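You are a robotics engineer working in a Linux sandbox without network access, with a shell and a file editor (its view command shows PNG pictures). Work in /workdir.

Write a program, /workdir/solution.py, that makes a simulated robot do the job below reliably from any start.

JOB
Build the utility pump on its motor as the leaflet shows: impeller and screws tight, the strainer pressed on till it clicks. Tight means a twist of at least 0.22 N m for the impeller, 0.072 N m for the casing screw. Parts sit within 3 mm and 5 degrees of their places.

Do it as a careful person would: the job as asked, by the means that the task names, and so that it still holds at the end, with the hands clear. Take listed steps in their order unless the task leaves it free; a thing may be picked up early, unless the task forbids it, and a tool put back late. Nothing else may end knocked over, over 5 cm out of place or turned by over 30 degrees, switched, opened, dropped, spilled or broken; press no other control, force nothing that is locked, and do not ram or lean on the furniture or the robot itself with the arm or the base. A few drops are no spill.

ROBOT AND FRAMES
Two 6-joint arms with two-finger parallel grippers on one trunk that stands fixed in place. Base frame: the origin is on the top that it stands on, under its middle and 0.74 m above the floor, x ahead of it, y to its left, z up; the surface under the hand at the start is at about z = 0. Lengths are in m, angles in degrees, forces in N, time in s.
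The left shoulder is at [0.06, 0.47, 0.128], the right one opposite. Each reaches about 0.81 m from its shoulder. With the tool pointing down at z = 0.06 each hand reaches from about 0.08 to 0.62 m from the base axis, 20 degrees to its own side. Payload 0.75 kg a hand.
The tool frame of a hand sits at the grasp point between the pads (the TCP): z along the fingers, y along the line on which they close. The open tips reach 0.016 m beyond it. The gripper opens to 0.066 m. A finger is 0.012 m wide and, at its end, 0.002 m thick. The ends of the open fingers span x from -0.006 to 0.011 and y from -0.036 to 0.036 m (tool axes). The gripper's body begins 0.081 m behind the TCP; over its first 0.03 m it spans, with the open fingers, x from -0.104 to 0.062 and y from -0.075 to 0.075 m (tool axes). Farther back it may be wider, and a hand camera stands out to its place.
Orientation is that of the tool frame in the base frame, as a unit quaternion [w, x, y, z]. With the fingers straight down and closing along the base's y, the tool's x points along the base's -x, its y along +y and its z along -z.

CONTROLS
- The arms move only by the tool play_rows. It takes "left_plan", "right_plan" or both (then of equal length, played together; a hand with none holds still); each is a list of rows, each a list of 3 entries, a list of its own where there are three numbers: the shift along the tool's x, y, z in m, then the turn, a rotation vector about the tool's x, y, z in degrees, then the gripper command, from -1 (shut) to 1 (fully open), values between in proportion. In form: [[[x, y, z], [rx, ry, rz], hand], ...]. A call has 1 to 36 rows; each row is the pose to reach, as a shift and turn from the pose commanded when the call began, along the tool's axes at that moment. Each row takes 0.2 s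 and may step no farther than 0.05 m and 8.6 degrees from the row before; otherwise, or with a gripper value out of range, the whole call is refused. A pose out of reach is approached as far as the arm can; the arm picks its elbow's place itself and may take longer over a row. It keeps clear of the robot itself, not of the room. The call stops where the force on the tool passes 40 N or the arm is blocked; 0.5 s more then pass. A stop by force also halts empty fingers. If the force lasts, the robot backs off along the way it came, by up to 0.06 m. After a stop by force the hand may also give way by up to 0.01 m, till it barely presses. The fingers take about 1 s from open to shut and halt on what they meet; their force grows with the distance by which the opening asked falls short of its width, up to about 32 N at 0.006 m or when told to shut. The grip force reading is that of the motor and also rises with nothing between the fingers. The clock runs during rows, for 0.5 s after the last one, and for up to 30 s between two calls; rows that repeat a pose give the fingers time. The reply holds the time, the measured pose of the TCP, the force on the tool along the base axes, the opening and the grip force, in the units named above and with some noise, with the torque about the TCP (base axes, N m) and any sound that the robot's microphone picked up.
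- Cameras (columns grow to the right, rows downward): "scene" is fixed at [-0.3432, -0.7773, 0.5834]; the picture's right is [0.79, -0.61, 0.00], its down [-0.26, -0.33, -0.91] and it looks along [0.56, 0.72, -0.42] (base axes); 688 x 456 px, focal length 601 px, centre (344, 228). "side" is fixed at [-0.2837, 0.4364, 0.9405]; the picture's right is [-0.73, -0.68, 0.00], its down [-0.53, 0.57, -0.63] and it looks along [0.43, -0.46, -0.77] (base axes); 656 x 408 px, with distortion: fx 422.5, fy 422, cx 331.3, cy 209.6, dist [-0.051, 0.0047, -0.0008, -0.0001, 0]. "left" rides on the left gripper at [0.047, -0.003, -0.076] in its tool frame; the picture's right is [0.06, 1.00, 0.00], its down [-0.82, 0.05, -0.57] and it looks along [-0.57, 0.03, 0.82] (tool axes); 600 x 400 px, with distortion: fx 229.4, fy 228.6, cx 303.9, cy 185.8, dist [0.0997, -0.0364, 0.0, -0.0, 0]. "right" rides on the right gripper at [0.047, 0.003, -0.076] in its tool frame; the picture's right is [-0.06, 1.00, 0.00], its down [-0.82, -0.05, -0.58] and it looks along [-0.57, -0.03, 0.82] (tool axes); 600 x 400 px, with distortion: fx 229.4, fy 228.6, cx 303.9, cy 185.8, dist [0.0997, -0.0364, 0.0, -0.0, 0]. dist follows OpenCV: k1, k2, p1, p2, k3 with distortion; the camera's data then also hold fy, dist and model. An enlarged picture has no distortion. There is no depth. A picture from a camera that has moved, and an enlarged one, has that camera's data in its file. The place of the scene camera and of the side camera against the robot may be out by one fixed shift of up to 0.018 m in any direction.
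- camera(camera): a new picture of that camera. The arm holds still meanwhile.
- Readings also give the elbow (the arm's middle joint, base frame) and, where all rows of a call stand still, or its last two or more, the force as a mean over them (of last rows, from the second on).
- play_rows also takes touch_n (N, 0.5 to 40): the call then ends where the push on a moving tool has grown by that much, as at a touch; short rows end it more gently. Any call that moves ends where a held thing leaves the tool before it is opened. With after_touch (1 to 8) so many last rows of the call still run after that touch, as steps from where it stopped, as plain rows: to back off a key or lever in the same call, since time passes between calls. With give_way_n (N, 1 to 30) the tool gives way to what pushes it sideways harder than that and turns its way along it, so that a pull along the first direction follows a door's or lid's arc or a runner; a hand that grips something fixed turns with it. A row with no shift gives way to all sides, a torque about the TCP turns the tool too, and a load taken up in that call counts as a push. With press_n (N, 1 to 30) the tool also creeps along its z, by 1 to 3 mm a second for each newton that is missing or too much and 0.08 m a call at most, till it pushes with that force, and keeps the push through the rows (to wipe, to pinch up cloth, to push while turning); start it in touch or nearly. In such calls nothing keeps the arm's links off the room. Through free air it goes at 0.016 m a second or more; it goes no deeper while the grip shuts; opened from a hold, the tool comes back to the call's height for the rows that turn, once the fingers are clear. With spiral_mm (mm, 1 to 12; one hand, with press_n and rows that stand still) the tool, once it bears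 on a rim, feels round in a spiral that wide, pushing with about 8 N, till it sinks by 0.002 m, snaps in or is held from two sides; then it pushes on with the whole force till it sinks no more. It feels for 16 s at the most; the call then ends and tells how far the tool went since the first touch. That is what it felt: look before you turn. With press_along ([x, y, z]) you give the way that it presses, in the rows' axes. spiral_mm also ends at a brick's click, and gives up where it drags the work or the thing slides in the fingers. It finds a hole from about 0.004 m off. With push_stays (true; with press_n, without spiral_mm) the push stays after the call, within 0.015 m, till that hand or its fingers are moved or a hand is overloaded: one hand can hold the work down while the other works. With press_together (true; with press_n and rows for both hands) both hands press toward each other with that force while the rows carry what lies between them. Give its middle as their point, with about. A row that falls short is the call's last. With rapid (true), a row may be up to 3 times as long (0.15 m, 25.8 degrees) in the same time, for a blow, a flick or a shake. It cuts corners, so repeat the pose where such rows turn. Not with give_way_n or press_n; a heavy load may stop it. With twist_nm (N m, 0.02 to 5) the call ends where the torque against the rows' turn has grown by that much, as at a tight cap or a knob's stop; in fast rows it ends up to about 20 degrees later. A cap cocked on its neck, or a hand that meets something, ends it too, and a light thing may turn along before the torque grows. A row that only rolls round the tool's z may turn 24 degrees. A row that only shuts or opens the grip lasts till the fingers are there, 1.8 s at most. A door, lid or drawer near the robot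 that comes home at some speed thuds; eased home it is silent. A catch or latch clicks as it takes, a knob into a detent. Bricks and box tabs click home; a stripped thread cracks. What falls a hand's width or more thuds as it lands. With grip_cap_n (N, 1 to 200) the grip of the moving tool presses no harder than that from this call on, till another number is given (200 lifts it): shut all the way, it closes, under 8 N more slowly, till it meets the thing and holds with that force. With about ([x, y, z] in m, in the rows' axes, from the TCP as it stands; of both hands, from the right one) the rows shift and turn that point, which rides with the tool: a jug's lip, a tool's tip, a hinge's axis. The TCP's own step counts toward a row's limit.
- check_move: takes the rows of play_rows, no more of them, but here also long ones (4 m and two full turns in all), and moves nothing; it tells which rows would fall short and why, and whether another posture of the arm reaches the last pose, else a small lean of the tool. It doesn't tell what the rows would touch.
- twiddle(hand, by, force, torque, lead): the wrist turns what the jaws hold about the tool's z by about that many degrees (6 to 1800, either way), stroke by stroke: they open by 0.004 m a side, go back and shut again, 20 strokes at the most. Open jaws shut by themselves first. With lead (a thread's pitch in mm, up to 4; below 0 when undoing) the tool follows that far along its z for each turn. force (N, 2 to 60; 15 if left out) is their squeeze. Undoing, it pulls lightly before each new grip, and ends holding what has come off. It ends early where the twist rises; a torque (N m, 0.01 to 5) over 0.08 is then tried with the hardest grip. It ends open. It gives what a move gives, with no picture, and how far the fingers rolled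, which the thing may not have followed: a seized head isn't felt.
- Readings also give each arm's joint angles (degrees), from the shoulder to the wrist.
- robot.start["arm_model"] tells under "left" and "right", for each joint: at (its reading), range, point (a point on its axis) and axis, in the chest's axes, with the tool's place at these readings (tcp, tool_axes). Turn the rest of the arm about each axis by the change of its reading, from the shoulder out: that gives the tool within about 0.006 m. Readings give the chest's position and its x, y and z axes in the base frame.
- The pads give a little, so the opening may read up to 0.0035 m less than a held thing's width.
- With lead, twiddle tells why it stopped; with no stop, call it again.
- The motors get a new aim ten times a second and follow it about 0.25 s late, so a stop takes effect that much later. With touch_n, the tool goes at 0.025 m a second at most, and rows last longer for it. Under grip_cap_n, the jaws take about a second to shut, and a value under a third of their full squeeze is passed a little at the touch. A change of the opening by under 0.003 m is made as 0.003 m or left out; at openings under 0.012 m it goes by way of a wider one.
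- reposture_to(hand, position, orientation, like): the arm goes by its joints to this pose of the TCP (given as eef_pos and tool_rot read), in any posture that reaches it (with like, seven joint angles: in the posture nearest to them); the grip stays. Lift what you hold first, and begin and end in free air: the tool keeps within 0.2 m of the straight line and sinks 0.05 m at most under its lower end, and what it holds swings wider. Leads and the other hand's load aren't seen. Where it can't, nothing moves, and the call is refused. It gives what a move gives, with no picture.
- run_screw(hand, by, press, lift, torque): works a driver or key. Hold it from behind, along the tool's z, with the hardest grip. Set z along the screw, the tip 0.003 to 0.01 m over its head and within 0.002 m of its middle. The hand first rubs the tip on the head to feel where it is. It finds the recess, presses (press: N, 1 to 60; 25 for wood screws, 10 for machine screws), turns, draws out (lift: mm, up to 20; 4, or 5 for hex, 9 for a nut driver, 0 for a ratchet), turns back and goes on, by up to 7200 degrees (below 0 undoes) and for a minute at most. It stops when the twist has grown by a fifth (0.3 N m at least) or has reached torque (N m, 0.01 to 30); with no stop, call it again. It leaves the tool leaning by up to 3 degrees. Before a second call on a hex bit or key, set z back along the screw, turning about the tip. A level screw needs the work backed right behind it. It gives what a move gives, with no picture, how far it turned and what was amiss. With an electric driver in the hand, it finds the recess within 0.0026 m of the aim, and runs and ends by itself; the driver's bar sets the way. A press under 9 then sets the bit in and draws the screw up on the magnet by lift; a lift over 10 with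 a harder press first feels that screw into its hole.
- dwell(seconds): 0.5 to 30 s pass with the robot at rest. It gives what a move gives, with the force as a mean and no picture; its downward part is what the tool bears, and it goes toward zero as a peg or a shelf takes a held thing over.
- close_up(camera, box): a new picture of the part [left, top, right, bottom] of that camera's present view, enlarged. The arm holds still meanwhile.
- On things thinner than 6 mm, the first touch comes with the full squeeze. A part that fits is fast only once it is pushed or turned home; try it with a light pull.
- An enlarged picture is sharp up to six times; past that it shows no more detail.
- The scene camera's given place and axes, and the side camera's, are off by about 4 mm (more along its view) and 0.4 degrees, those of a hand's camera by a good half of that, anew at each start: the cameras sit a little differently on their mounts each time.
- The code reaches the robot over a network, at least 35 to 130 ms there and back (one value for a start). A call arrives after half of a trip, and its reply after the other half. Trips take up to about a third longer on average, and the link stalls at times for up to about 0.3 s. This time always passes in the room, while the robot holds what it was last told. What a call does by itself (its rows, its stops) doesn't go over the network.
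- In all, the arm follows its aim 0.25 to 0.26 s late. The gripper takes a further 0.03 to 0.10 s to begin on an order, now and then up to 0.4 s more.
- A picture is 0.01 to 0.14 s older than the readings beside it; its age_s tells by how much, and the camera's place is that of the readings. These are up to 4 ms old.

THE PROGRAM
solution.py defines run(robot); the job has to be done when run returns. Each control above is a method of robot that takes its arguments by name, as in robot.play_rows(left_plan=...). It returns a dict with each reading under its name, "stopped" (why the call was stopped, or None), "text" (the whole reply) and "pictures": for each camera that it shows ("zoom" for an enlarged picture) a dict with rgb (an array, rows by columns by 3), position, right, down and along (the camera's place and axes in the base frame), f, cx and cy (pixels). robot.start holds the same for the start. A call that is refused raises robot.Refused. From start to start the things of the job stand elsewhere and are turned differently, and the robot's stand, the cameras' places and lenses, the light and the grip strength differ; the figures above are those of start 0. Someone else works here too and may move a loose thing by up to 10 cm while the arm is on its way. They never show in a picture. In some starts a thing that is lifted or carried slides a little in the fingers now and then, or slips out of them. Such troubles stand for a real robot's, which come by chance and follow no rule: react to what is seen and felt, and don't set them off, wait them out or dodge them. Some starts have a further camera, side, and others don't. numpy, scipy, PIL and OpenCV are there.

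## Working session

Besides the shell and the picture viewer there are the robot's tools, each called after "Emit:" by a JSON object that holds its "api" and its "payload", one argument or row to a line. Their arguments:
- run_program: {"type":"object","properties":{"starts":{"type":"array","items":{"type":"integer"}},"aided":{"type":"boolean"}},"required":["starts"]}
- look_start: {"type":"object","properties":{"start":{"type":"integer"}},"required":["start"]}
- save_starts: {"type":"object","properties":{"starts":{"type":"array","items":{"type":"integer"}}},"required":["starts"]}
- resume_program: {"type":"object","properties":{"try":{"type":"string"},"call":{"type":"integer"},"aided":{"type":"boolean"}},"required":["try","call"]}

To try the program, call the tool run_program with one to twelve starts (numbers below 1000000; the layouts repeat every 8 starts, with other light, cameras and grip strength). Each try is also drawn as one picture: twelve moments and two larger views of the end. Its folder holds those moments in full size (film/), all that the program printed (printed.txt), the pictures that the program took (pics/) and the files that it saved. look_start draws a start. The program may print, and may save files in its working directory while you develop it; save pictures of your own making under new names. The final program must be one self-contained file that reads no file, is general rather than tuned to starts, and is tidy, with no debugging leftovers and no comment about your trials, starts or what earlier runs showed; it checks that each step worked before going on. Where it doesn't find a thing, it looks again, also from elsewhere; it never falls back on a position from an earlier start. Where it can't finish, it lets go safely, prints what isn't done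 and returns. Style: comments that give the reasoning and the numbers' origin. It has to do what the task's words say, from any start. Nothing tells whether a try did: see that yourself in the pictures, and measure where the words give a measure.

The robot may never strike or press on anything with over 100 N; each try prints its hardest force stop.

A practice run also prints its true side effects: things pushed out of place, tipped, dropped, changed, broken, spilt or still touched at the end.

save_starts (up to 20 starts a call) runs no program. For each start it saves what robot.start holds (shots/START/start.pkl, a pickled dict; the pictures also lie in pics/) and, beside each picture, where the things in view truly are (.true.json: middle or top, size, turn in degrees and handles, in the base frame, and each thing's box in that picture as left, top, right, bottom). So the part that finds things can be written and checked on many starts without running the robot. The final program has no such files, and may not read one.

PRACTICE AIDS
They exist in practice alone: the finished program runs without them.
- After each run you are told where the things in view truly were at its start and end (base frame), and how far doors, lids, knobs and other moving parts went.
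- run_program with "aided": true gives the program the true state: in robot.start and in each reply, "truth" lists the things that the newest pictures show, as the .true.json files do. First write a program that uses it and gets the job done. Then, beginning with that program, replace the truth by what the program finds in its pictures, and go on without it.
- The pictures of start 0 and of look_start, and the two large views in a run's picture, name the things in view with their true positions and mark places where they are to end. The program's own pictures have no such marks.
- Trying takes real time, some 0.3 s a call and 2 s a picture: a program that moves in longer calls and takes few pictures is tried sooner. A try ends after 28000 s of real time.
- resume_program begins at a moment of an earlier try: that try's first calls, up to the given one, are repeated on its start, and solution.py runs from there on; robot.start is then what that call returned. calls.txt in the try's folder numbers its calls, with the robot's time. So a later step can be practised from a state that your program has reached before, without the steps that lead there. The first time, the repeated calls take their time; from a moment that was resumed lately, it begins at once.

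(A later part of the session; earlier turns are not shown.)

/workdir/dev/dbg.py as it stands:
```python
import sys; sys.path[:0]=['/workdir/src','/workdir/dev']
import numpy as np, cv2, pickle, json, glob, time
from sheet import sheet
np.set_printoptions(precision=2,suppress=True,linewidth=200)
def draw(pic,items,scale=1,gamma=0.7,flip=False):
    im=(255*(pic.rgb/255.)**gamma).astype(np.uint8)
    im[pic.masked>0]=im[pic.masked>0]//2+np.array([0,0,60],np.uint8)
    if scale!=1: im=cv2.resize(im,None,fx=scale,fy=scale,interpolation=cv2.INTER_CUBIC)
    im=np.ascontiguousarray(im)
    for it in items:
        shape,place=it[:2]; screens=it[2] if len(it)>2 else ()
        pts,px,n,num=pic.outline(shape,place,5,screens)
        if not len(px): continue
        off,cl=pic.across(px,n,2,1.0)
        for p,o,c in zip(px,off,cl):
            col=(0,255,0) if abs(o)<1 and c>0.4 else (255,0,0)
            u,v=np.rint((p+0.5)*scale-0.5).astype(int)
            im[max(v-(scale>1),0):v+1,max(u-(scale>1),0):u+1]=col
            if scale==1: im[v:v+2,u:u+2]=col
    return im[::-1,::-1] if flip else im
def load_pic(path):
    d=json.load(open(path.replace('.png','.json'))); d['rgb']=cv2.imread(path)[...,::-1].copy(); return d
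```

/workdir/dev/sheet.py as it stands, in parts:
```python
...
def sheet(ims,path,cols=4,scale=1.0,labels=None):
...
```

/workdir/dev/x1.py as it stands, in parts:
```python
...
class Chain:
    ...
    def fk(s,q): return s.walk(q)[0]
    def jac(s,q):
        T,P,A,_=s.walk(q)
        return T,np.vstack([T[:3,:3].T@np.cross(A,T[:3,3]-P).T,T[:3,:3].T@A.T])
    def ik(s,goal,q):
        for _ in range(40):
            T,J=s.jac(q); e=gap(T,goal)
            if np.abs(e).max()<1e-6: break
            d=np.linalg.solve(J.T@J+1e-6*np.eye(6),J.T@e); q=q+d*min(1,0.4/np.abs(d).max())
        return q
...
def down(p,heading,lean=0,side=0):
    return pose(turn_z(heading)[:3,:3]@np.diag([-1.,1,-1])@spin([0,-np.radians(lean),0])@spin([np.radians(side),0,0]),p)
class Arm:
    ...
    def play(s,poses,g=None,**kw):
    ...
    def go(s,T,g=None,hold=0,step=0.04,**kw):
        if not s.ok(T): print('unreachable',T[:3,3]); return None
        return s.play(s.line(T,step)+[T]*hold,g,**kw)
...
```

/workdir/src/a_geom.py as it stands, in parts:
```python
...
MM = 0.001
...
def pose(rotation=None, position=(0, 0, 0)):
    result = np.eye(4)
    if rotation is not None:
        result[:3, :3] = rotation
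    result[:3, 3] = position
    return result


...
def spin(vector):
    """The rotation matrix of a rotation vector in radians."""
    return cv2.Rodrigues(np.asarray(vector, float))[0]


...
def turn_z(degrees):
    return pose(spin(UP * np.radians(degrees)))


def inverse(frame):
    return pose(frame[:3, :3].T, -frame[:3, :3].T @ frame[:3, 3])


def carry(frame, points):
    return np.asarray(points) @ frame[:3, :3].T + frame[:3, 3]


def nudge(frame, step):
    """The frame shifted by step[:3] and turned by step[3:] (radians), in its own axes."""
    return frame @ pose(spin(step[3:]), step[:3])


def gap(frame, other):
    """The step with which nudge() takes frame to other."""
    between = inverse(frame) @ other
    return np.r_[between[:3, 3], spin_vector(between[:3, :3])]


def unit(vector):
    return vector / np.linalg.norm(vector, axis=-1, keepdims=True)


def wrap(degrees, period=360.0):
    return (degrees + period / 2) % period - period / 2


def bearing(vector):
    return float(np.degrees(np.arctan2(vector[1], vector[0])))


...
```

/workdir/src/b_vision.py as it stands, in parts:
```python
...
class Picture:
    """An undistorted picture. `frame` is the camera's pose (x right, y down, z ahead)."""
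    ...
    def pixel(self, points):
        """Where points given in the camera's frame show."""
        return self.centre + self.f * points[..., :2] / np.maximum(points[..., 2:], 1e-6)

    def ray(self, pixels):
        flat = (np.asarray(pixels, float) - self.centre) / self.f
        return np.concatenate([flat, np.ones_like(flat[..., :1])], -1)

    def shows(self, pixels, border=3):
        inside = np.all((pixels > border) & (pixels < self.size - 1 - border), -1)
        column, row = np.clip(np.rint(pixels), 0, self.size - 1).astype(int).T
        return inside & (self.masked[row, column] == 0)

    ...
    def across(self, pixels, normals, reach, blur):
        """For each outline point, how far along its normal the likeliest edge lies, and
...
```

View /workdir/v/a.png

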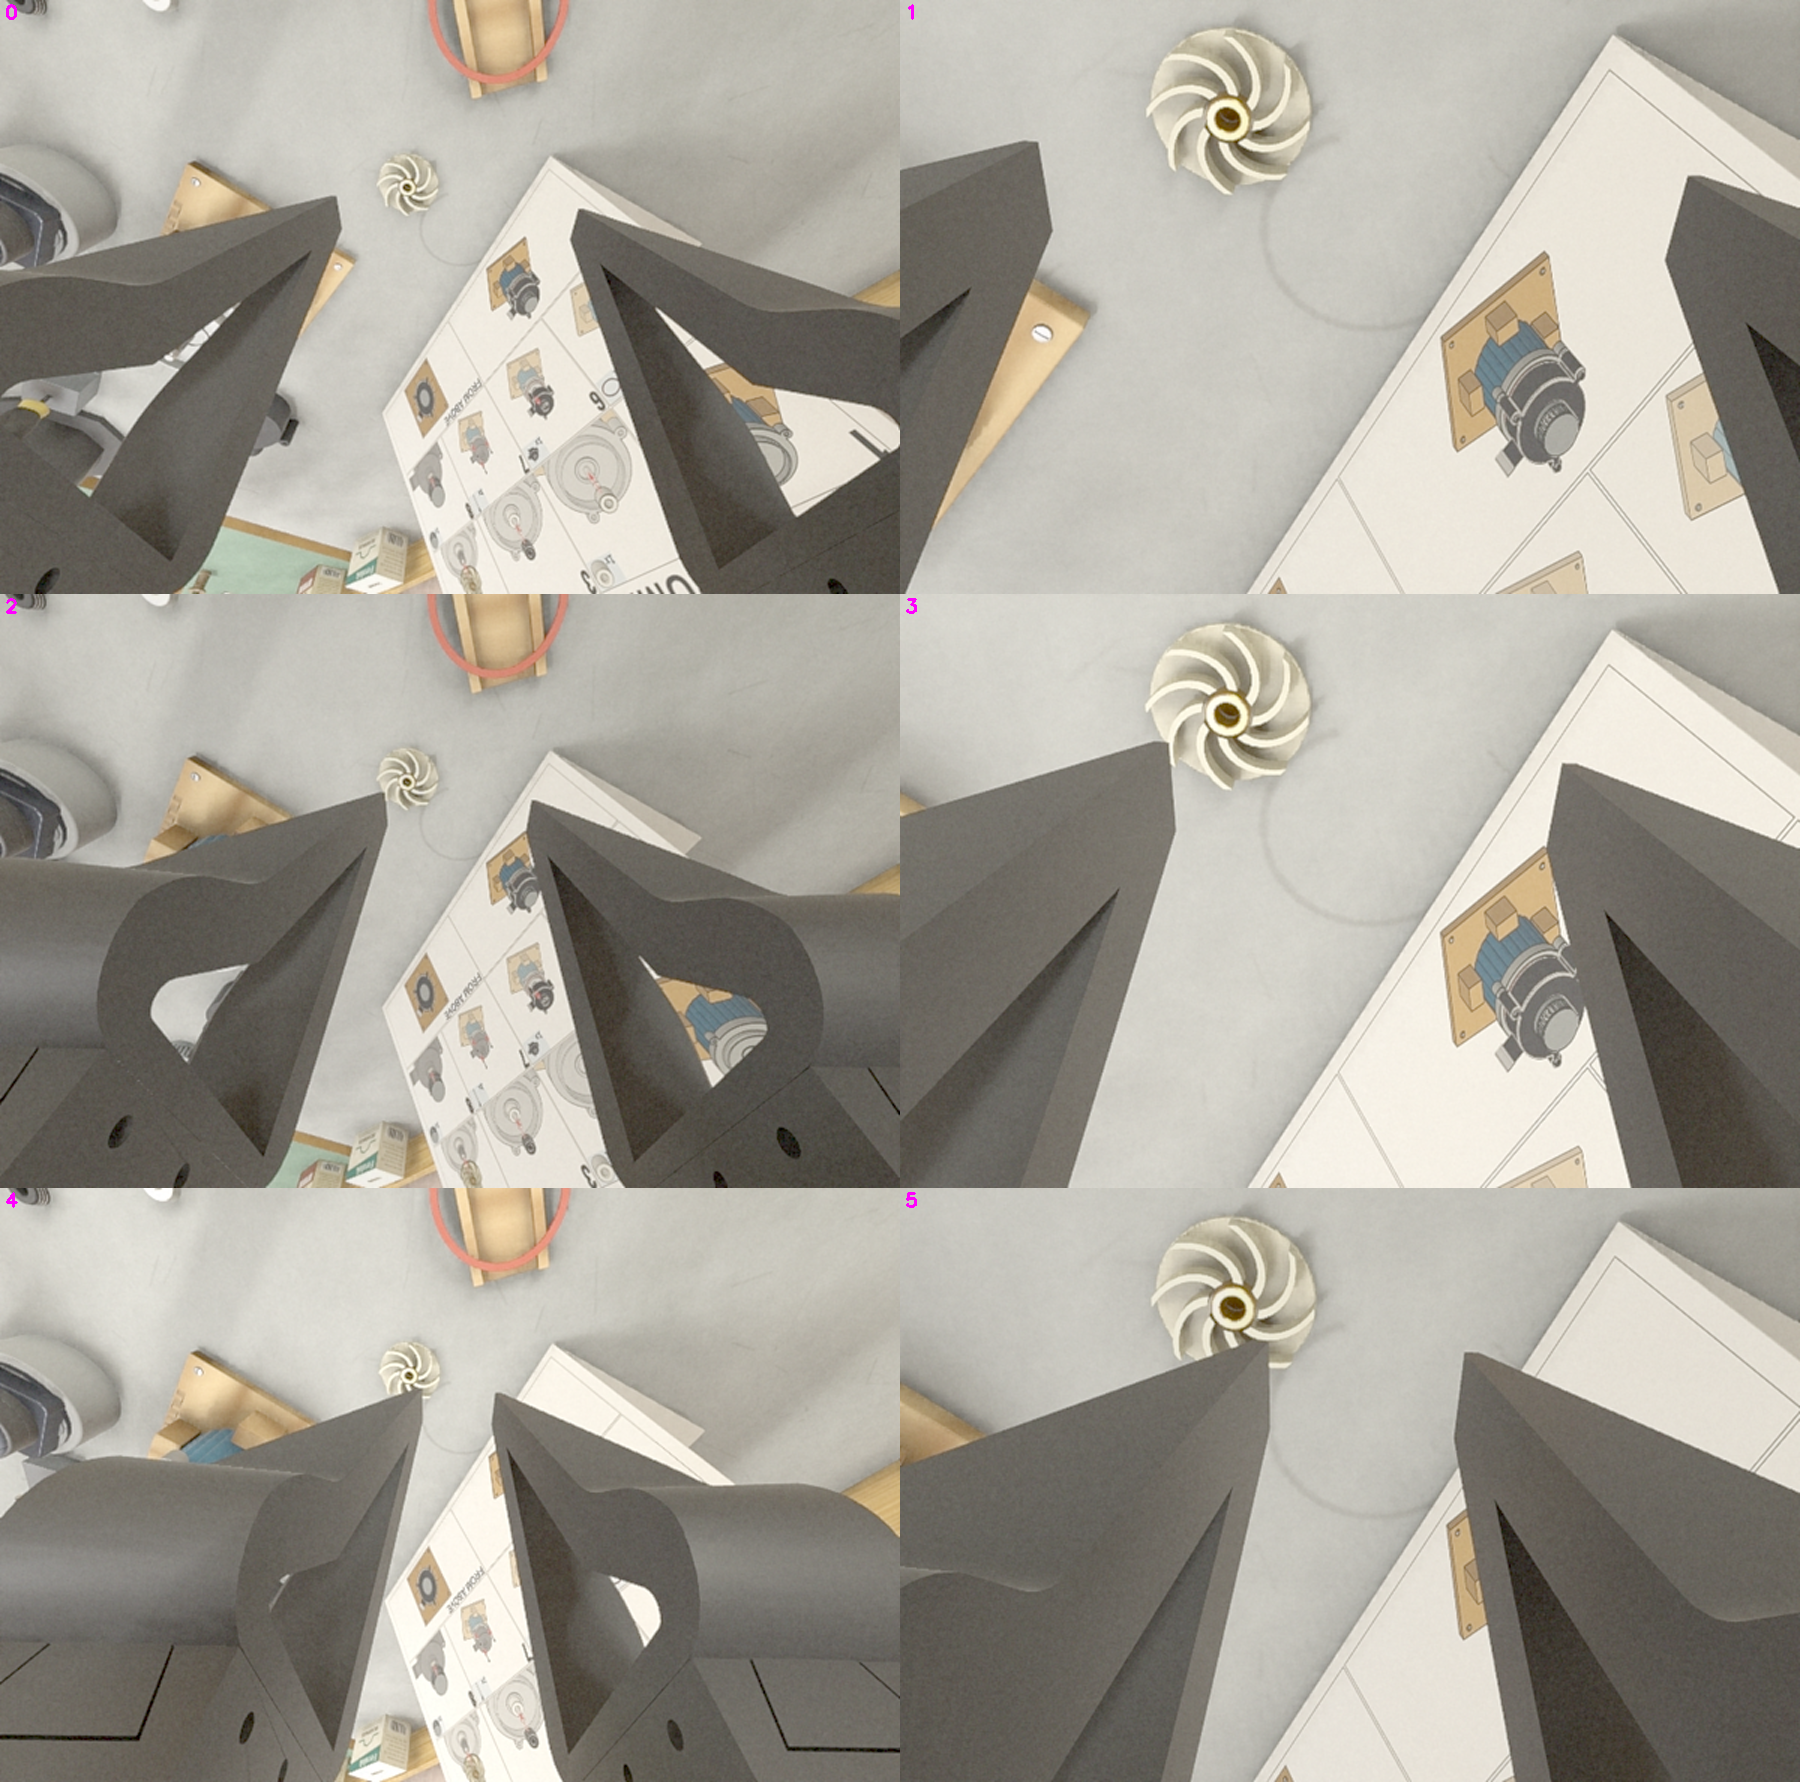

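```bash
cd /workdir; cat dev/t5.py dev/t6.py; python3 - <<'E'
import json,glob
for s in range(8):
    t=json.load(open(f'shots/{s}/pics/000_scene.true.json'))['things']
    print(s,' | '.join(f"{x['name'].split()[-1]} {x['centre'][0]:.3f},{x['centre'][1]:.3f} {x['yaw']:.0f}" for x in t))
E
```

```text
from geo import *
from x1 import *
P,_=pickle.load(open('mot_places.pkl','rb')); sh=motor(P)
cl,cr,D=pickle.load(open('/workdir/runs/010_start15/D.pkl','rb'))
out={}
for hand,chain in (('left',cl),('right',cr)):
    DD=[d for d in D if d['hand']==hand]
    for d in DD: d['pic']=Picture(d['zoom']); d['cam']=d['pic'].frame
    Ms=[inverse(d['read'])@d['cam'] for d in DD]
    M0=pose(Rotation.from_matrix([m[:3,:3] for m in Ms]).mean().as_matrix(),np.mean([m[:3,3] for m in Ms],0)); print(M0[:3,3]*1000)
    for d in DD: d['q']=chain.ik(d['cam']@inverse(M0),d['q'])
    DM=[d for d in DD if d['tag']=='motor']
    for d in DM:
        dark_mask(d['pic']); f=find(d['pic'],sh,inverse(d['cam'])@shift(0.172,0.031,0.1),yaws=(-8,-4,0,4,8)); d['place']=f.place; d['score']=f.score
        w=d['cam']@f.place; print('%.2f'%f.score,w[:3,3]*1000,np.degrees(spin_vector(w[:3,:3])))
    DM=[d for d in DM if d['score']>0.4]
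    def camof(x,d): return nudge(chain.fk(d['q']+x[:6]),x[6:12])@M0
    def res(x):
        Mo=shift(*x[12:15])@turn_z(x[15]); o=[]
        for d in DM:
            p=d['place'].copy(); p[:3,3]*=x[16]
            g=gap(Mo,camof(x,d)@p); o.append(np.r_[g[:3]*1000,np.degrees(g[3:])*2])
        return np.array(o)
    x0=np.r_[np.zeros(12),0.175,0.03,0.1,0,1]
    sig=np.r_[np.radians([1,2,2,4,4,4]),[0.003]*3,np.radians([0.3]*3)]
    r=least_squares(lambda x:np.r_[res(x).ravel()*3,x[:12]/sig],x0,loss='soft_l1'); x=r.x
    sd=np.sqrt(np.diag(np.linalg.inv(r.jac.T@r.jac)))
    print('off',np.degrees(x[:6]),'mount',x[6:9]*1000,np.degrees(x[9:12]),'motor',x[12:15]*1000,x[15],'scale %.4f +- %.4f'%(x[16],sd[16]))
    print('rms',res(x).std(0)*[1,1,1,.5,.5,.5])
    for i,d in enumerate(D):
        if d['hand']==hand: out[i]=camof(x,d)
pickle.dump(out,open('cams10.pkl','wb'))
from geo import *
from x1 import *
cl,cr,D=pickle.load(open('/workdir/runs/010_start15/D.pkl','rb')); C=pickle.load(open('cams10.pkl','rb'))
ims=[]
for I,make,P,free,W in [
 ([20,21,22,23],ring,dict(ro=11,rt=10.6,rc=5.3,ri=4.5,h=10,dz=0.8,zb=0.3),['rt','rc','ri','zb'],(0.036,0.229,0)),
 ([24,25,26,27],ring,dict(ro=9.5,rt=9.2,rc=5,ri=4.2,h=11,dz=0.8,zb=0.3),['rt','rc','ri','zb'],(-0.038,0.166,0)),
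 ([13,14,15,16],impeller,dict(R=27.5,t=2,h=12,rh=7.5,ri=4),['t','h','rh','ri'],(0.257,0.225,0)),
 ([17,18,19],gasket,dict(ro=49,ri=44,h=4),['ri','h'],(0.231,0.377,0.014))]:
    V=[]
    for i in I:
        pic=Picture(D[i]['zoom']); f=find(pic,make(P),inverse(C[i])@shift(*W),yaws=(0,),spread=(0.01,0.01,0.01,.5,.5,.1)); V.append([pic,f.place])
    P=bundle(make,P,V,free,(8,6,5,4,3,3,2,2),spread=(0.01,0.01,0.01,.1,.1,.1))
    A=[];b=[]
    for i,v in zip(I,V):
        w=C[i]@v[1]; print(i,w[:3,3]*1000,np.degrees(spin_vector(w[:3,:3])))
        A.append(np.c_[np.eye(3),C[i][:3,3]-w[:3,3]]); b.append(C[i][:3,3])
        ims.append(draw(v[0],[(make(P),v[1])],flip=True))
    x=np.linalg.lstsq(np.vstack(A),np.concatenate(b),rcond=None)[0]; print('pos',x[:3]*1000,'scale %.4f'%x[3])
D=pickle.load(open('/workdir/runs/005_start7/D.pkl','rb'))
for I,make,P,free,W in [
 ([35,36,37,38,39,40],casing,dict(R=50,H=38,Hn=50,ni=13,no=17,Re=60,re=6.5,He=38,rh=2.8),['R','H','Hn','ni','no','re','He','rh'],shift(0.285,-0.205,0)@turn_z(1)),
 ([41,42,43],strainer,dict(R=26,rt=25,h=24,z1=22,z2=7),['rt','h','z1','z2'],shift(0.228,-0.396,0))]:
    V=[]
    for i in I:
        pic=Picture(D[i]['zoom']); f=find(pic,make(P),inverse(pic.frame)@W,spread=(0.01,0.01,0.01,2,2,5),yaws=(-8,-4,0,4,8),reach=0.04); V.append([pic,f.place])
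    P=bundle(make,P,V,free,(8,6,5,4,3,3,2,2),spread=(0.01,0.01,0.01,.5,.5,2))
    for i,v in zip(I,V):
        w=v[0].frame@v[1]; print(i,w[:3,3]*1000,np.degrees(spin_vector(w[:3,:3])))
        ims.append(draw(v[0],[(make(P),v[1])],flip=True,gamma=0.5))
sheet(ims,'../v/a.png',5,0.67)
0 seat 0.115,0.262 -110 | seal 0.004,0.246 -70 | gasket 0.201,0.363 -90 | casing 0.290,-0.226 -85 | impeller 0.110,0.167 -81 | screw 0.072,-0.126 -109 | screw 0.059,-0.163 -109 | screw 0.046,-0.201 -109 | strainer 0.256,-0.388 -78 | leaflet 0.408,0.125 -85 | rest 0.201,0.363 -90 | screwdriver 0.038,-0.299 97 | holder 0.040,-0.302 -73
1 seat 0.008,0.202 -55 | seal 0.176,0.189 -99 | gasket 0.249,0.423 -83 | casing 0.189,-0.217 -84 | impeller 0.261,0.263 -94 | screw 0.055,-0.118 -82 | screw 0.060,-0.158 -82 | screw 0.066,-0.198 -82 | strainer 0.196,-0.399 -112 | rest 0.249,0.423 -83 | screwdriver 0.020,-0.310 61 | holder 0.020,-0.313 -109
2 seat 0.016,0.224 -117 | seal -0.083,0.243 -115 | gasket 0.202,0.328 -91 | casing 0.175,-0.173 -73 | impeller 0.098,0.315 -79 | screw -0.007,-0.103 -58 | screw 0.015,-0.137 -58 | screw 0.036,-0.171 -58 | strainer 0.139,-0.339 -66 | leaflet 0.393,0.154 -90 | rest 0.202,0.328 -91 | screwdriver 0.026,-0.298 78 | box 0.611,-0.420 -96 | holder 0.027,-0.302 -93
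3 seat 0.017,0.243 -60 | seal 0.064,0.308 -68 | gasket 0.202,0.353 -91 | casing 0.230,-0.197 -76 | impeller 0.028,0.124 -103 | screw 0.041,-0.136 -55 | screw 0.064,-0.169 -55 | screw 0.087,-0.201 -55 | strainer 0.194,-0.350 -104 | rest 0.202,0.353 -91 | screwdriver 0.064,-0.308 52 | holder 0.064,-0.312 -118
4 seat 0.024,0.257 -53 | seal 0.137,0.185 -53 | gasket 0.268,0.395 -85 | casing 0.294,-0.206 -81 | impeller 0.149,0.254 -116 | screw 0.038,-0.095 -108 | screw 0.026,-0.133 -108 | screw 0.013,-0.171 -108 | strainer 0.189,-0.363 -59 | rest 0.268,0.395 -85 | screwdriver 0.063,-0.309 87 | leaflet 0.492,0.158 -105 | holder 0.065,-0.312 -83
5 seat 0.197,-0.154 93 | seal 0.112,-0.061 96 | gasket 0.137,-0.291 116 | casing 0.016,0.265 106 | impeller 0.032,-0.110 116 | screw 0.271,0.126 121 | screw 0.251,0.161 121 | screw 0.230,0.195 121 | strainer 0.175,0.374 74 | holder 0.251,0.161 121 | rest 0.137,-0.291 116 | screwdriver 0.245,0.461 -95 | holder 0.243,0.464 95
6 seat 0.107,0.207 -118 | seal 0.058,0.297 -61 | gasket 0.265,0.391 -97 | casing 0.233,-0.204 -71 | impeller 0.030,0.162 -52 | screw 0.093,-0.132 -113 | screw 0.077,-0.168 -113 | screw 0.062,-0.205 -113 | strainer 0.204,-0.348 -83 | rest 0.265,0.391 -97 | screwdriver 0.037,-0.312 81 | holder 0.039,-0.315 -89 | leaflet 0.490,-0.071 -79
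7 seat 0.036,0.229 -107 | seal -0.038,0.166 -94 | gasket 0.231,0.377 -128 | casing 0.281,-0.207 -89 | impeller 0.257,0.225 -76 | screw 0.017,-0.115 -76 | screw 0.027,-0.154 -76 | screw 0.037,-0.193 -76 | strainer 0.228,-0.396 -61 | leaflet 0.476,0.140 -79 | rest 0.231,0.377 -128 | screwdriver 0.050,-0.284 83 | holder 0.052,-0.287 -87
```

```bash
cd /workdir/dev; cat > t7.py <<'E'
from geo import *
from x1 import *
cL,cR,D=pickle.load(open('../runs/009_start7/D.pkl','rb'))
def M0(DD):
    Ms=[inverse(d['read'])@Picture(d['zoom']).frame for d in DD]
    return pose(Rotation.from_matrix([m[:3,:3] for m in Ms]).mean().as_matrix(),np.mean([m[:3,3] for m in Ms],0))
ML=M0(D[:34]); MR=M0([d for d in D if d['hand']=='right']); print(ML,MR)
# hand-picked
obs={'A':[(335,197),(580,210),(386,200),(532,207),(422,203),(497,205)],'B':[(341,229),(571,240),(387,232),(527,238),(422,235),(493,237)],
 'C':[(207,560),(690,560),(285,545),(605,560),(350,555),(545,560)],'J':[(60,273),(850,306),(135,272),(790,303),(210,272),(735,297)]}
for k,o in obs.items():
    def res(x):
        r=[]
        for i,uv in enumerate(o):
            d=D[2*(i//2)]; p=Picture(d['zoom']) if 'p' not in d else d['p']; d['p']=p; s=(-1,1)[i%2]
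            P=np.array([x[0],s*(x[1]+d['w']*500)+x[3],x[2]])*MM
            r+=list(p.pixel(carry(inverse(ML),P))-(np.array(uv)/1.5-0.17))
        return np.r_[r,x[3]*0.3]
    r=least_squares(res,[0,0,0,0]); print(k,r.x,r.fun)
E
python3 t7.py
```

```text
[[ 0.06 -0.82 -0.57  0.05]
 [ 1.    0.05  0.03 -0.  ]
 [-0.   -0.58  0.82 -0.08]
 [ 0.    0.    0.    1.  ]] [[-0.06 -0.82 -0.57  0.05]
 [ 1.   -0.05 -0.03  0.  ]
 [ 0.   -0.58  0.82 -0.08]
 [ 0.    0.    0.    1.  ]]
A [ 8.42 -0.04 11.72  0.77] [ 0.54 -0.08 -0.02  0.25 -0.73 -0.27  0.51  0.51  0.24 -0.89 -0.57  0.49  0.23]
B [-1.82  0.25 12.73  0.86] [ 0.12  0.1   0.08  0.75 -0.02 -0.31 -0.01  0.55 -0.06 -1.1  -0.15  0.03  0.26]
C [-22.     5.64 -56.31   0.86] [-2.64 -5.46 -2.97  0.96  1.67  5.67  1.72 -0.08  1.02 -0.15  1.17 -0.89  0.26]
J [ 10.49  36.21 -27.75   3.06] [ 0.82 -3.11  3.99 -0.26  4.28  0.06 -2.3  -0.43 -5.15  1.96 -1.71  1.88  0.92]
```

```bash
cd /workdir/dev; python3 t5.py | grep -v '^0\.' ; cat > t8.py <<'E'
from geo import *
from x1 import *
sets=[]
for run,idx in (('009_start7',[(1,3,5,0,2,4),(35,37,39,34,36,38)]),('010_start15',[(0,1),(28,29)])):
    cL,cR,D=pickle.load(open(f'../runs/{run}/D.pkl','rb'))
    for I in idx:
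        DD=[d for d in D if d['hand']==D[I[0]]['hand']]
        Ms=[inverse(d['read'])@Picture(d['zoom']).frame for d in DD]
        M=pose(Rotation.from_matrix([m[:3,:3] for m in Ms]).mean().as_matrix(),np.mean([m[:3,3] for m in Ms],0))
        print([ (D[i]['tag'],D[i]['w']) for i in I])
        sets.append((M,[(Picture(D[i]['zoom']),D[i]['w']) for i in I]))
# params: A(x,z) B(x,y,z) C(x,y) at z=-45 ; A2(x,y,z) J(x,y) at z=-15
def lines(p,w):
    A=np.array([p[0],0,p[1]]);B=np.array(p[2:5]);C=np.array([p[5],p[6],-35]);A2=np.array(p[7:10]);J=np.array([p[10],p[11],-12])
    out=[]
    for s in (-1,1):
        for a,b,n in ((A,B,12),(B,C,30),(A2,J,20)):
            t=np.linspace(0.08,0.92,n)[:,None]; P=a*(1-t)+b*t; P[:,1]=s*(P[:,1]+w*500); d=(b-a)*[1,s,1]
            out.append(np.c_[P*MM,np.tile(unit(d),(n,1))])
    return np.vstack(out)
x=np.r_[8.4,11.7,-1.8,0.2,12.7,-15.5,3.5,8.4,2,11.7,9.7,22.5,np.zeros(24)]
x[13]=-0.8
for k in range(1,4):
    pass
def proj(x,k,pic,w):
    M=nudge(np.eye(4),np.r_[x[12+6*k:15+6*k]*MM,np.radians(x[15+6*k:18+6*k])])@sets[k][0]
    L=lines(x,w); c=carry(inverse(M),L[:,:3]); c2=carry(inverse(M),L[:,:3]+1e-5*L[:,3:]); px=pic.pixel(c)
    return px,unit(pic.pixel(c2)-px)[:,::-1]*(1,-1)
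for reach in (25,20,12,8,5,3,2,2):
    O=[]
    for k,(M,V) in enumerate(sets):
        for pic,w in V:
            px,n=proj(x,k,pic,w); ok=pic.shows(px); off,cl=pic.across(px,n,reach*(1 if pic.f>400 else 0.5),1.0)
            O.append((k,pic,w,n,np.sum(px*n,1)+off,cl*ok))
    def res(x):
        r=[(np.sum(proj(x,k,pic,w)[0]*n,1)-t)*cl for k,pic,w,n,t,cl in O]
        return np.r_[np.concatenate(r)*2,x[12:]/np.tile([1.5,1.5,1.5,.25,.25,.25],4),(x[9]-x[1])*3,(x[7]-x[0])*1]
    r=least_squares(res,x,loss='soft_l1'); x=r.x
    print(reach,np.median(np.abs(r.fun)),x[:12]); 
print(x[12:].reshape(4,6))
ims=[]
for k,pic,w,n,t,cl in O:
    if pic.f<400 and k!=0: continue
    im=(255*(pic.rgb/255.)**.6).astype(np.uint8).copy()
    for p in proj(x,k,pic,w)[0]: cv2.circle(im,tuple(np.rint(p).astype(int)),1,(0,255,0),-1)
    ims.append(im)
sheet(ims,'../v/a.png',3)
E
python3 t8.py
```

```text
[ 47.72  -2.6  -75.83]
off [-0.   -0.17 -0.33  0.21  2.44  5.57] mount [-1.51 -1.56  0.86] [ 0.53  0.01 -0.02] motor [168.31  31.18 100.03] 0.3277931144183465 scale 0.9910 +- 0.0023
rms [0.34 0.12 0.25 0.23 0.07 0.1 ]
[ 47.2    2.49 -75.42]
off [-0.   -0.17  1.    1.15 -0.02 -0.93] mount [ 1.9  -2.08 -2.65] [ 0.16 -0.06 -0.01] motor [169.13  32.64  95.48] 0.42248259107284364 scale 0.9938 +- 0.0027
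rms [0.29 0.09 0.16 0.13 0.12 0.16]
[('tips', 0.066), ('tips', 0.04), ('tips', 0.02), ('fingers', 0.066), ('fingers', 0.04), ('fingers', 0.02)]
[('tips', 0.066), ('tips', 0.04), ('tips', 0.02), ('fingers', 0.066), ('fingers', 0.04), ('fingers', 0.02)]
[('fingers', 0.0661), ('tips', 0.0661)]
[('fingers', 0.0661), ('tips', 0.0661)]
25 0.291051457091721 [  7.85  14.53  -0.47  -0.15  13.97 -18.26   4.86   9.33   0.92  14.86  16.     9.1 ]
20 0.2878496092476187 [  9.78  13.46  -0.42  -0.14  13.09 -18.02   4.85   9.38   1.5   13.46  14.54  12.55]
12 0.27076129054610587 [ 10.29  13.36  -0.41  -0.15  12.99 -18.02   4.85   9.34   1.67  13.36  14.19  13.51]
8 0.25823718118628863 [ 10.18  13.34  -0.4   -0.15  12.96 -18.02   4.85   9.38   1.55  13.33  14.15  13.61]
5 0.25419403526333073 [ 10.18  13.32  -0.4   -0.15  12.95 -18.01   4.85   9.38   1.55  13.31  14.15  13.59]
3 0.2509685660170726 [ 10.1   13.32  -0.4   -0.15  12.96 -18.02   4.85   9.37   1.58  13.31  14.15  13.6 ]
2 0.2498439427303828 [ 10.12  13.31  -0.4   -0.15  12.95 -18.02   4.85   9.37   1.58  13.3   14.15  13.61]
2 0.25289493241723077 [ 10.12  13.32  -0.4   -0.15  12.96 -18.02   4.85   9.37   1.58  13.31  14.15  13.61]
[[ 1.   -0.64  0.2  -0.32  0.04  0.11]
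 [ 0.94  1.47 -0.38  0.19 -0.12  0.02]
 [-1.11 -1.92 -1.85  0.   -0.09 -0.39]
 [-0.84  1.67  2.96  0.68  0.2   1.85]]
```

View /workdir/v/a.png

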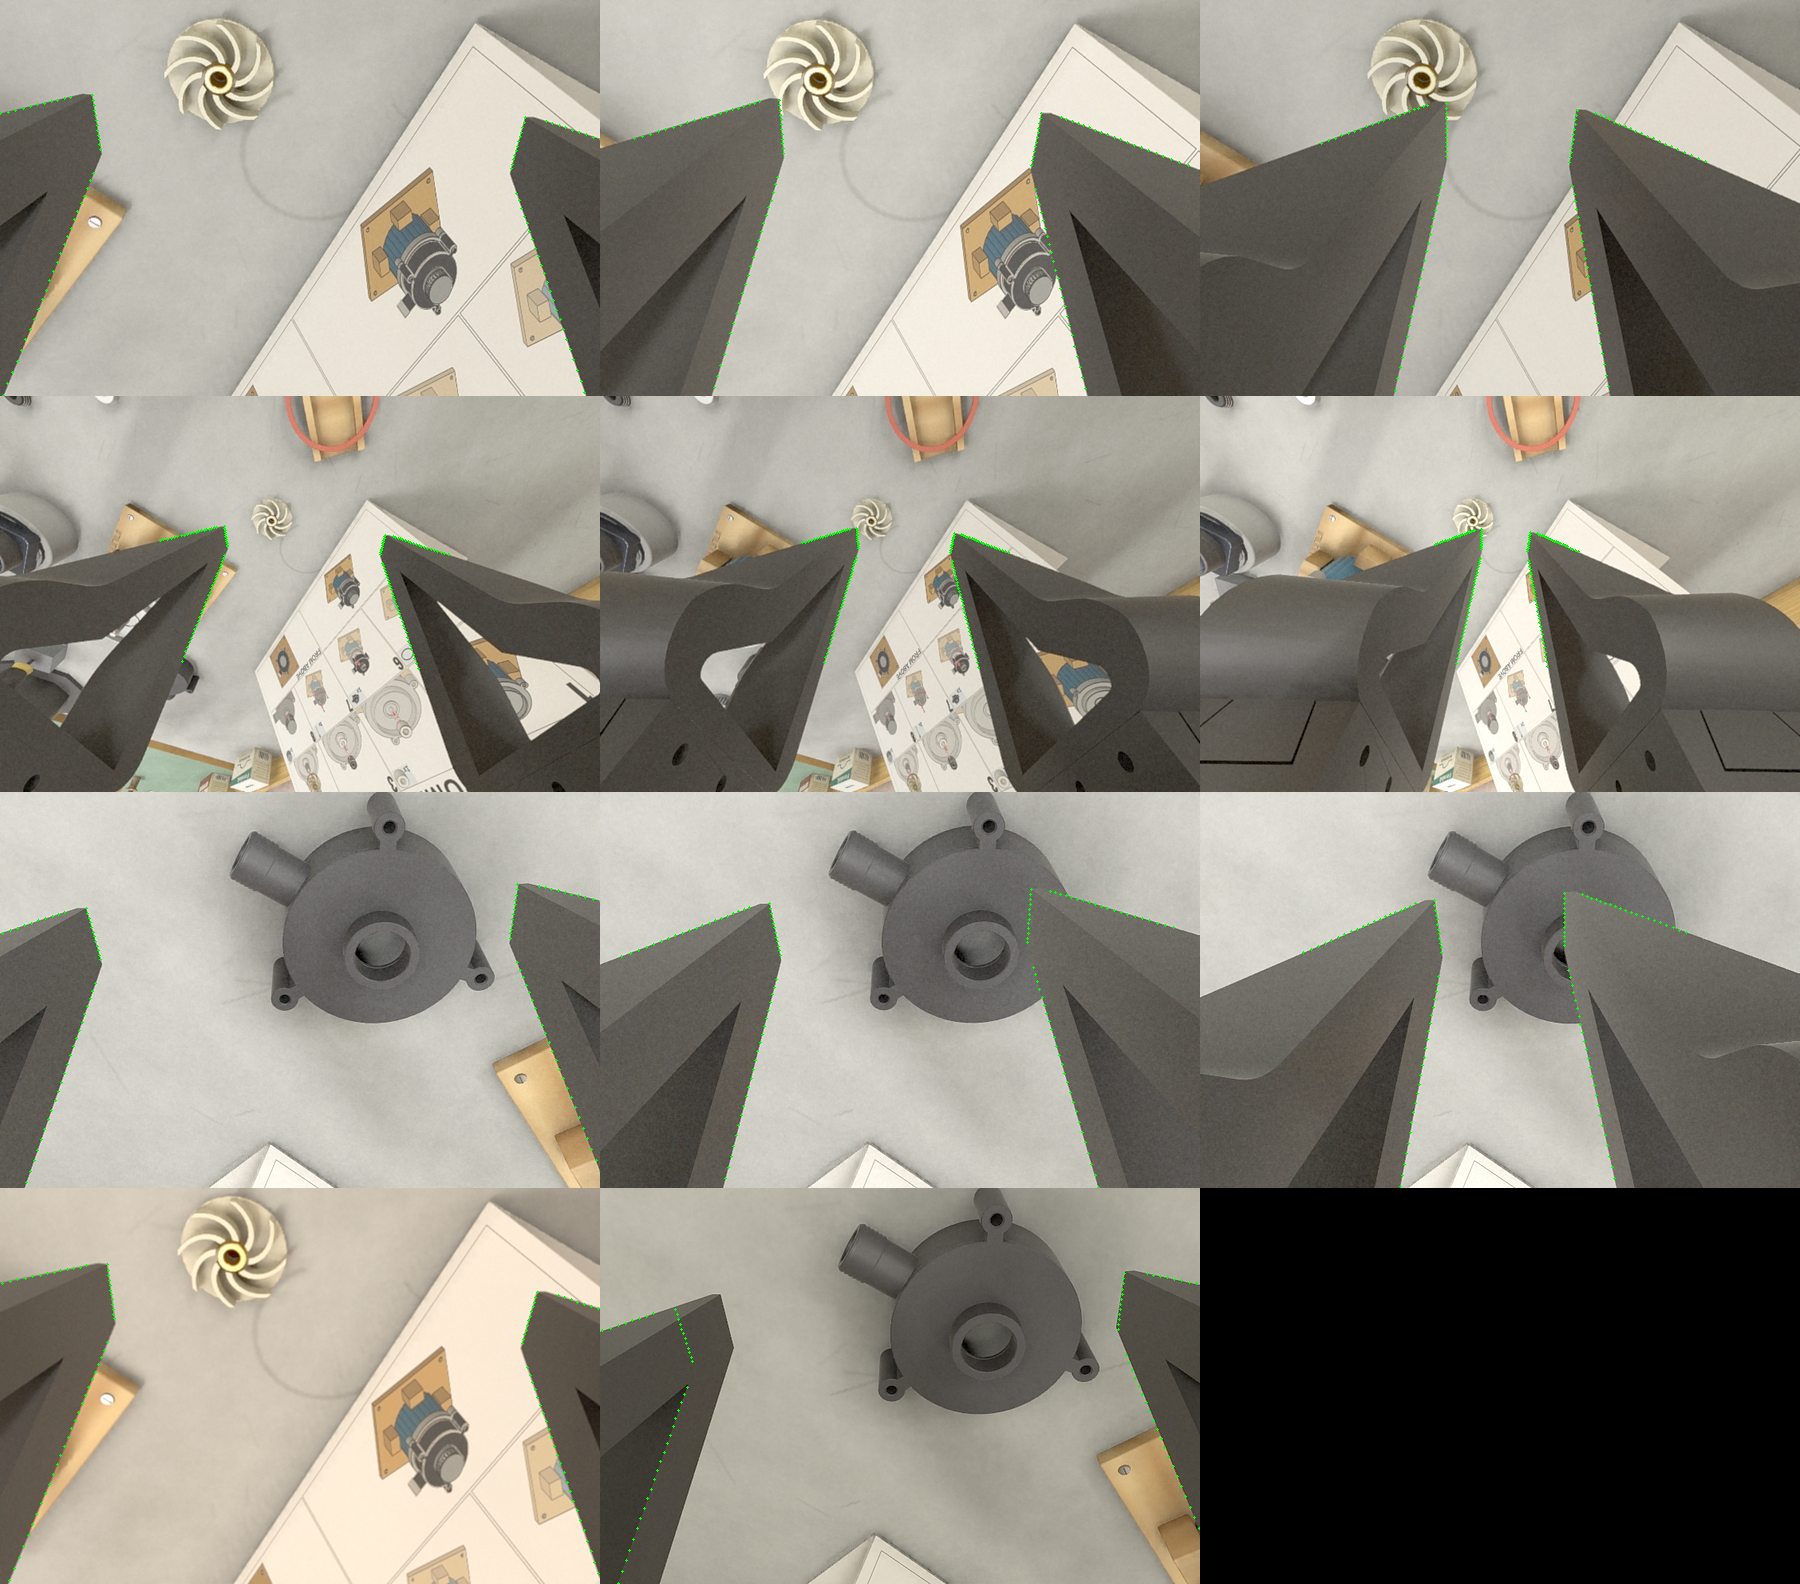

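```bash
cd /workdir/dev; sed -i 's/^x\[13\]=-0.8/x[13]=-0.8; x[30:33]=[2.3,-2.2,-4.5]/; s/for reach in (25,20,12,8,5,3,2,2)/for reach in (25,25,20,12,8,5,3,2,2)/' t8.py; python3 t8.py | tail -5; cat > t9.py <<'E'
from geo import *
from x1 import *
ims=[]
for s in range(8):
    st=pickle.load(open(f'../shots/{s}/start.pkl','rb'))
    rays=[]
    for c in ('scene','side'):
        if c not in st['pictures']: continue
        p=st['pictures'][c]; rgb=p['rgb'].astype(float)
        pic=Picture(p)
        hsv=cv2.cvtColor(cv2.blur(p['rgb'],(3,3)),cv2.COLOR_RGB2HSV)
        m=((hsv[...,0]>85)&(hsv[...,0]<112)&(hsv[...,1]>110)).astype(np.uint8)
        n,lab,stt,cen=cv2.connectedComponentsWithStats(cv2.morphologyEx(m,cv2.MORPH_CLOSE,np.ones((5,5))))
        for i in range(1,n):
            if stt[i,4]<100: continue
            d=pic.frame[:3,:3]@pic.ray(cen[i]); o=pic.frame[:3,3]; P=o+d*(0.05-o[2])/d[2]
            P[:2]+=0.035*unit(d[:2])
            if np.hypot(P[0]-0.15,P[1])<0.25: print(s,c,P,stt[i,4])
st=pickle.load(open(f'../shots/0/start.pkl','rb'))
ch=Chain(st,'right')
for lean in (0,15,30,45):
  print('lean',lean)
  for z in (0.02,0.06,0.12,0.15,0.18,0.2,0.22,0.25,0.3):
    ok=[]
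    for r in np.arange(0.04,0.8,0.005):
        q=ch.ik(down([0.06+r,-0.47,z],0,lean),np.radians([0,-10,80,0,100,0])); 
        if np.abs(gap(ch.fk(q),down([0.06+r,-0.47,z],0,lean))).max()<1e-4 and np.all(q>ch.lim[:,0]+0.03) and np.all(q<ch.lim[:,1]-0.03): ok.append(r)
    print(z,'%.3f %.3f'%(min(ok),max(ok)))
E
python3 t9.py
```

```text
2 0.2291192452059973 [  9.22  14.64  -1.36  -0.15  14.29 -19.58   5.02   8.49   1.5   14.63  13.52  14.05]
[[ 0.05 -0.64  1.57 -0.32  0.14  0.1 ]
 [-0.01  1.47  1.    0.19 -0.02  0.02]
 [-2.06 -1.91 -0.48  0.    0.03 -0.38]
 [ 1.86 -1.62 -6.56  0.36 -0.15  0.15]]
0 scene [0.16 0.04 0.05] 945
0 side [0.16 0.05 0.05] 125
1 scene [ 0.19 -0.    0.05] 475
2 scene [0.13 0.1  0.05] 725
3 scene [0.16 0.08 0.05] 1054
3 side [0.18 0.03 0.05] 236
4 scene [0.17 0.02 0.05] 779
4 side [0.17 0.02 0.05] 383
5 scene [0.12 0.12 0.05] 1629
5 side [0.14 0.08 0.05] 486
6 scene [0.18 0.04 0.05] 967
7 scene [0.2  0.02 0.05] 1185
7 side [0.17 0.03 0.05] 112
lean 0
0.02 0.040 0.595
0.06 0.040 0.590
0.12 0.040 0.570
0.15 0.040 0.560
0.18 0.040 0.550
0.2 0.040 0.540
0.22 0.040 0.530
0.25 0.040 0.510
0.3 0.040 0.475
lean 15
0.02 0.040 0.650
0.06 0.040 0.640
0.12 0.040 0.625
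0.15 0.040 0.615
0.18 0.040 0.605
0.2 0.040 0.595
0.22 0.040 0.585
0.25 0.040 0.565
0.3 0.040 0.535
lean 30
0.02 0.145 0.700
0.06 0.075 0.695
0.12 0.045 0.680
0.15 0.040 0.670
0.18 0.040 0.660
0.2 0.040 0.650
0.22 0.040 0.640
0.25 0.040 0.625
0.3 0.040 0.595
lean 45
0.02 0.215 0.740
0.06 0.175 0.740
0.12 0.105 0.730
0.15 0.085 0.720
0.18 0.060 0.715
0.2 0.045 0.705
0.22 0.040 0.700
0.25 0.040 0.685
0.3 0.040 0.655
```

```bash
cd /workdir
cat > src/c_arm.py <<'E'
from b_vision import *  # BUILD-DROP


class Trouble(Exception):
    """A step has not worked, in a way that the caller may be able to put right."""


# ---------------------------------------------------------------------------------------
# The arms
# ---------------------------------------------------------------------------------------

# An arm lists seven joints, but the third has no range.
LIVE = [0, 1, 3, 4, 5, 6]
OPENING = 66 * MM
TIPS = 16 * MM


def hand_pose(position, heading, lean=0.0):
    """The fingers point down, leaning forward toward `heading`, where the camera looks."""
    down = np.diag([-1.0, 1.0, -1.0]) @ spin([0, -np.radians(lean), 0])
    return pose(turn_z(heading)[:3, :3] @ down, position)


class Chain:
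    """An arm's kinematics, from the robot's own model. Joint angles are in radians."""

    def __init__(self, start, name):
        model = start["arm_model"][name]
        chest = pose(np.array(start["chest axes"]).T, start["chest position"])
        self.rest = np.radians(model["at"])[LIVE]
        self.limits = np.radians(model["range"])[LIVE]
        self.points = carry(chest, np.array(model["point"])[LIVE])
        self.axes = unit(np.array(model["axis"])[LIVE] @ chest[:3, :3].T)
        axes = Rotation.from_matrix(np.array(model["tool_axes"]).T).as_matrix()
        self.tool = chest @ pose(axes, model["tcp"])
        self.shoulder = self.points[1]

    def walk(self, joints):
        """The tool's pose, and how each joint moves it along and about its own axes."""
        frame, points, axes = np.eye(4), [], []
        for point, axis, angle in zip(self.points, self.axes, joints - self.rest):
            points.append(carry(frame, point))
            axes.append(frame[:3, :3] @ axis)
            turn = spin(axis * angle)
            frame = frame @ pose(turn, point - turn @ point)
        frame = frame @ self.tool
        sweeps = np.cross(axes, frame[:3, 3] - np.array(points))
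        return frame, np.vstack([(sweeps @ frame[:3, :3]).T, (axes @ frame[:3, :3]).T])

    def forward(self, joints):
        return self.walk(joints)[0]

    def solve(self, goal, joints=None):
        """The joint angles for a pose, near the given ones or else with the elbow up."""
        if joints is None:
            swung = bearing(goal[:3, 3] - self.shoulder) - bearing(self.tool[:3, 3] - self.shoulder)
            joints = self.rest + np.radians([wrap(swung) * self.axes[0, 2], 0, 0, 0, 0, 0])
            frame, moves = self.walk(joints)
            joints[5] += np.radians(bearing(goal[:3, 0] @ frame[:3, :3])) * moves[5, 5]
            joints[5] = wrap(joints[5], 2 * np.pi)
        for _ in range(25):
            frame, moves = self.walk(joints)
            miss = gap(frame, goal)
            if np.abs(miss).max() < 1e-6:
                return joints
            step = np.linalg.solve(moves.T @ moves + 1e-6 * np.eye(6), moves.T @ miss)
            joints = joints + step * min(1, 0.4 / np.abs(step).max())
        return None

    def room(self, joints):
        """Degrees left to the nearest joint limit."""
        if joints is None:
            return -180.0
        return float(np.degrees(min(np.min(joints - self.limits[:, 0]), np.min(self.limits[:, 1] - joints))))
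E
cat > solution.py <<'E'
import sys; sys.path[:0]=['/workdir/src','/workdir/dev']
from x1 import *
def run(robot):
    a=Arm(robot,'left'); rng=np.random.default_rng(0); log=[]
    a.go(down([0.2,0.15,0.25],-70)); G=down([0.17,0.03,0.2],-70); a.go(G,hold=1)
    q0=a.chain.ik(G,a.q); T,J=a.chain.jac(q0)
    dz=np.linalg.solve(J,[0,0,0.001,0,0,0]); print('deg per mm down',np.degrees(dz))
    B=np.radians([.3,.6,-.35,.2,.4,.35])
    s=np.sign(dz); s[[0,3,5]]=1
    def run_q(qs): 
        a.play([a.chain.fk(q) for q in qs])
    for name in ('uni_fast','uni_slow','uni_kick','uni_kick_slow','dither_kick'):
        E=[]
        for k in range(12):
            d=np.r_[rng.uniform(-2,2,3)*MM,0,0,0]; q=a.chain.ik(nudge(G,d),q0)
            back=np.abs(B)*s*2+np.radians(0.4)*s; kick=np.radians([0,0,0,0,0,4])
            if name=='uni_fast': qs=[q-back,q-back,q]
            if name=='uni_slow': qs=[q-back,q-back]+[q-back*f for f in (0.4,0.25,0.12,0)]
            if name=='uni_kick': qs=[q-back-kick,q-back-kick,q]
            if name=='uni_kick_slow': qs=[q-back-kick,q-back-kick]+[q-back*f-kick*g for f,g in ((0.3,0.75),(0.15,0.5),(0.05,0.25),(0,0))]
            if name=='dither_kick': qs=[q+B*f*(-1)**i+(-1)**i*kick*0.4 for i,f in enumerate(np.linspace(3,1.5,8))]+[q]
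            run_q(qs); e=gap(a.chain.fk(q),a.read); E.append(np.r_[e[:3]*1000,np.degrees(a.q-q),a.F])
        E=np.array(E); print(name,'mean',E.mean(0)); print('   sd',E.std(0)); log.append(E)
    # continue descending
    q=q0; run_q([q-back,q-back,q])
    for k in range(12):
        q=q+dz*1.5; run_q([q]); e=gap(a.chain.fk(q),a.read); print(e[:3]*1000,np.degrees(a.q-q),a.F)
    print(a.last['text'])
    pickle.dump(log,open('log.pkl','wb'))
E
```

```text
(no output)
```

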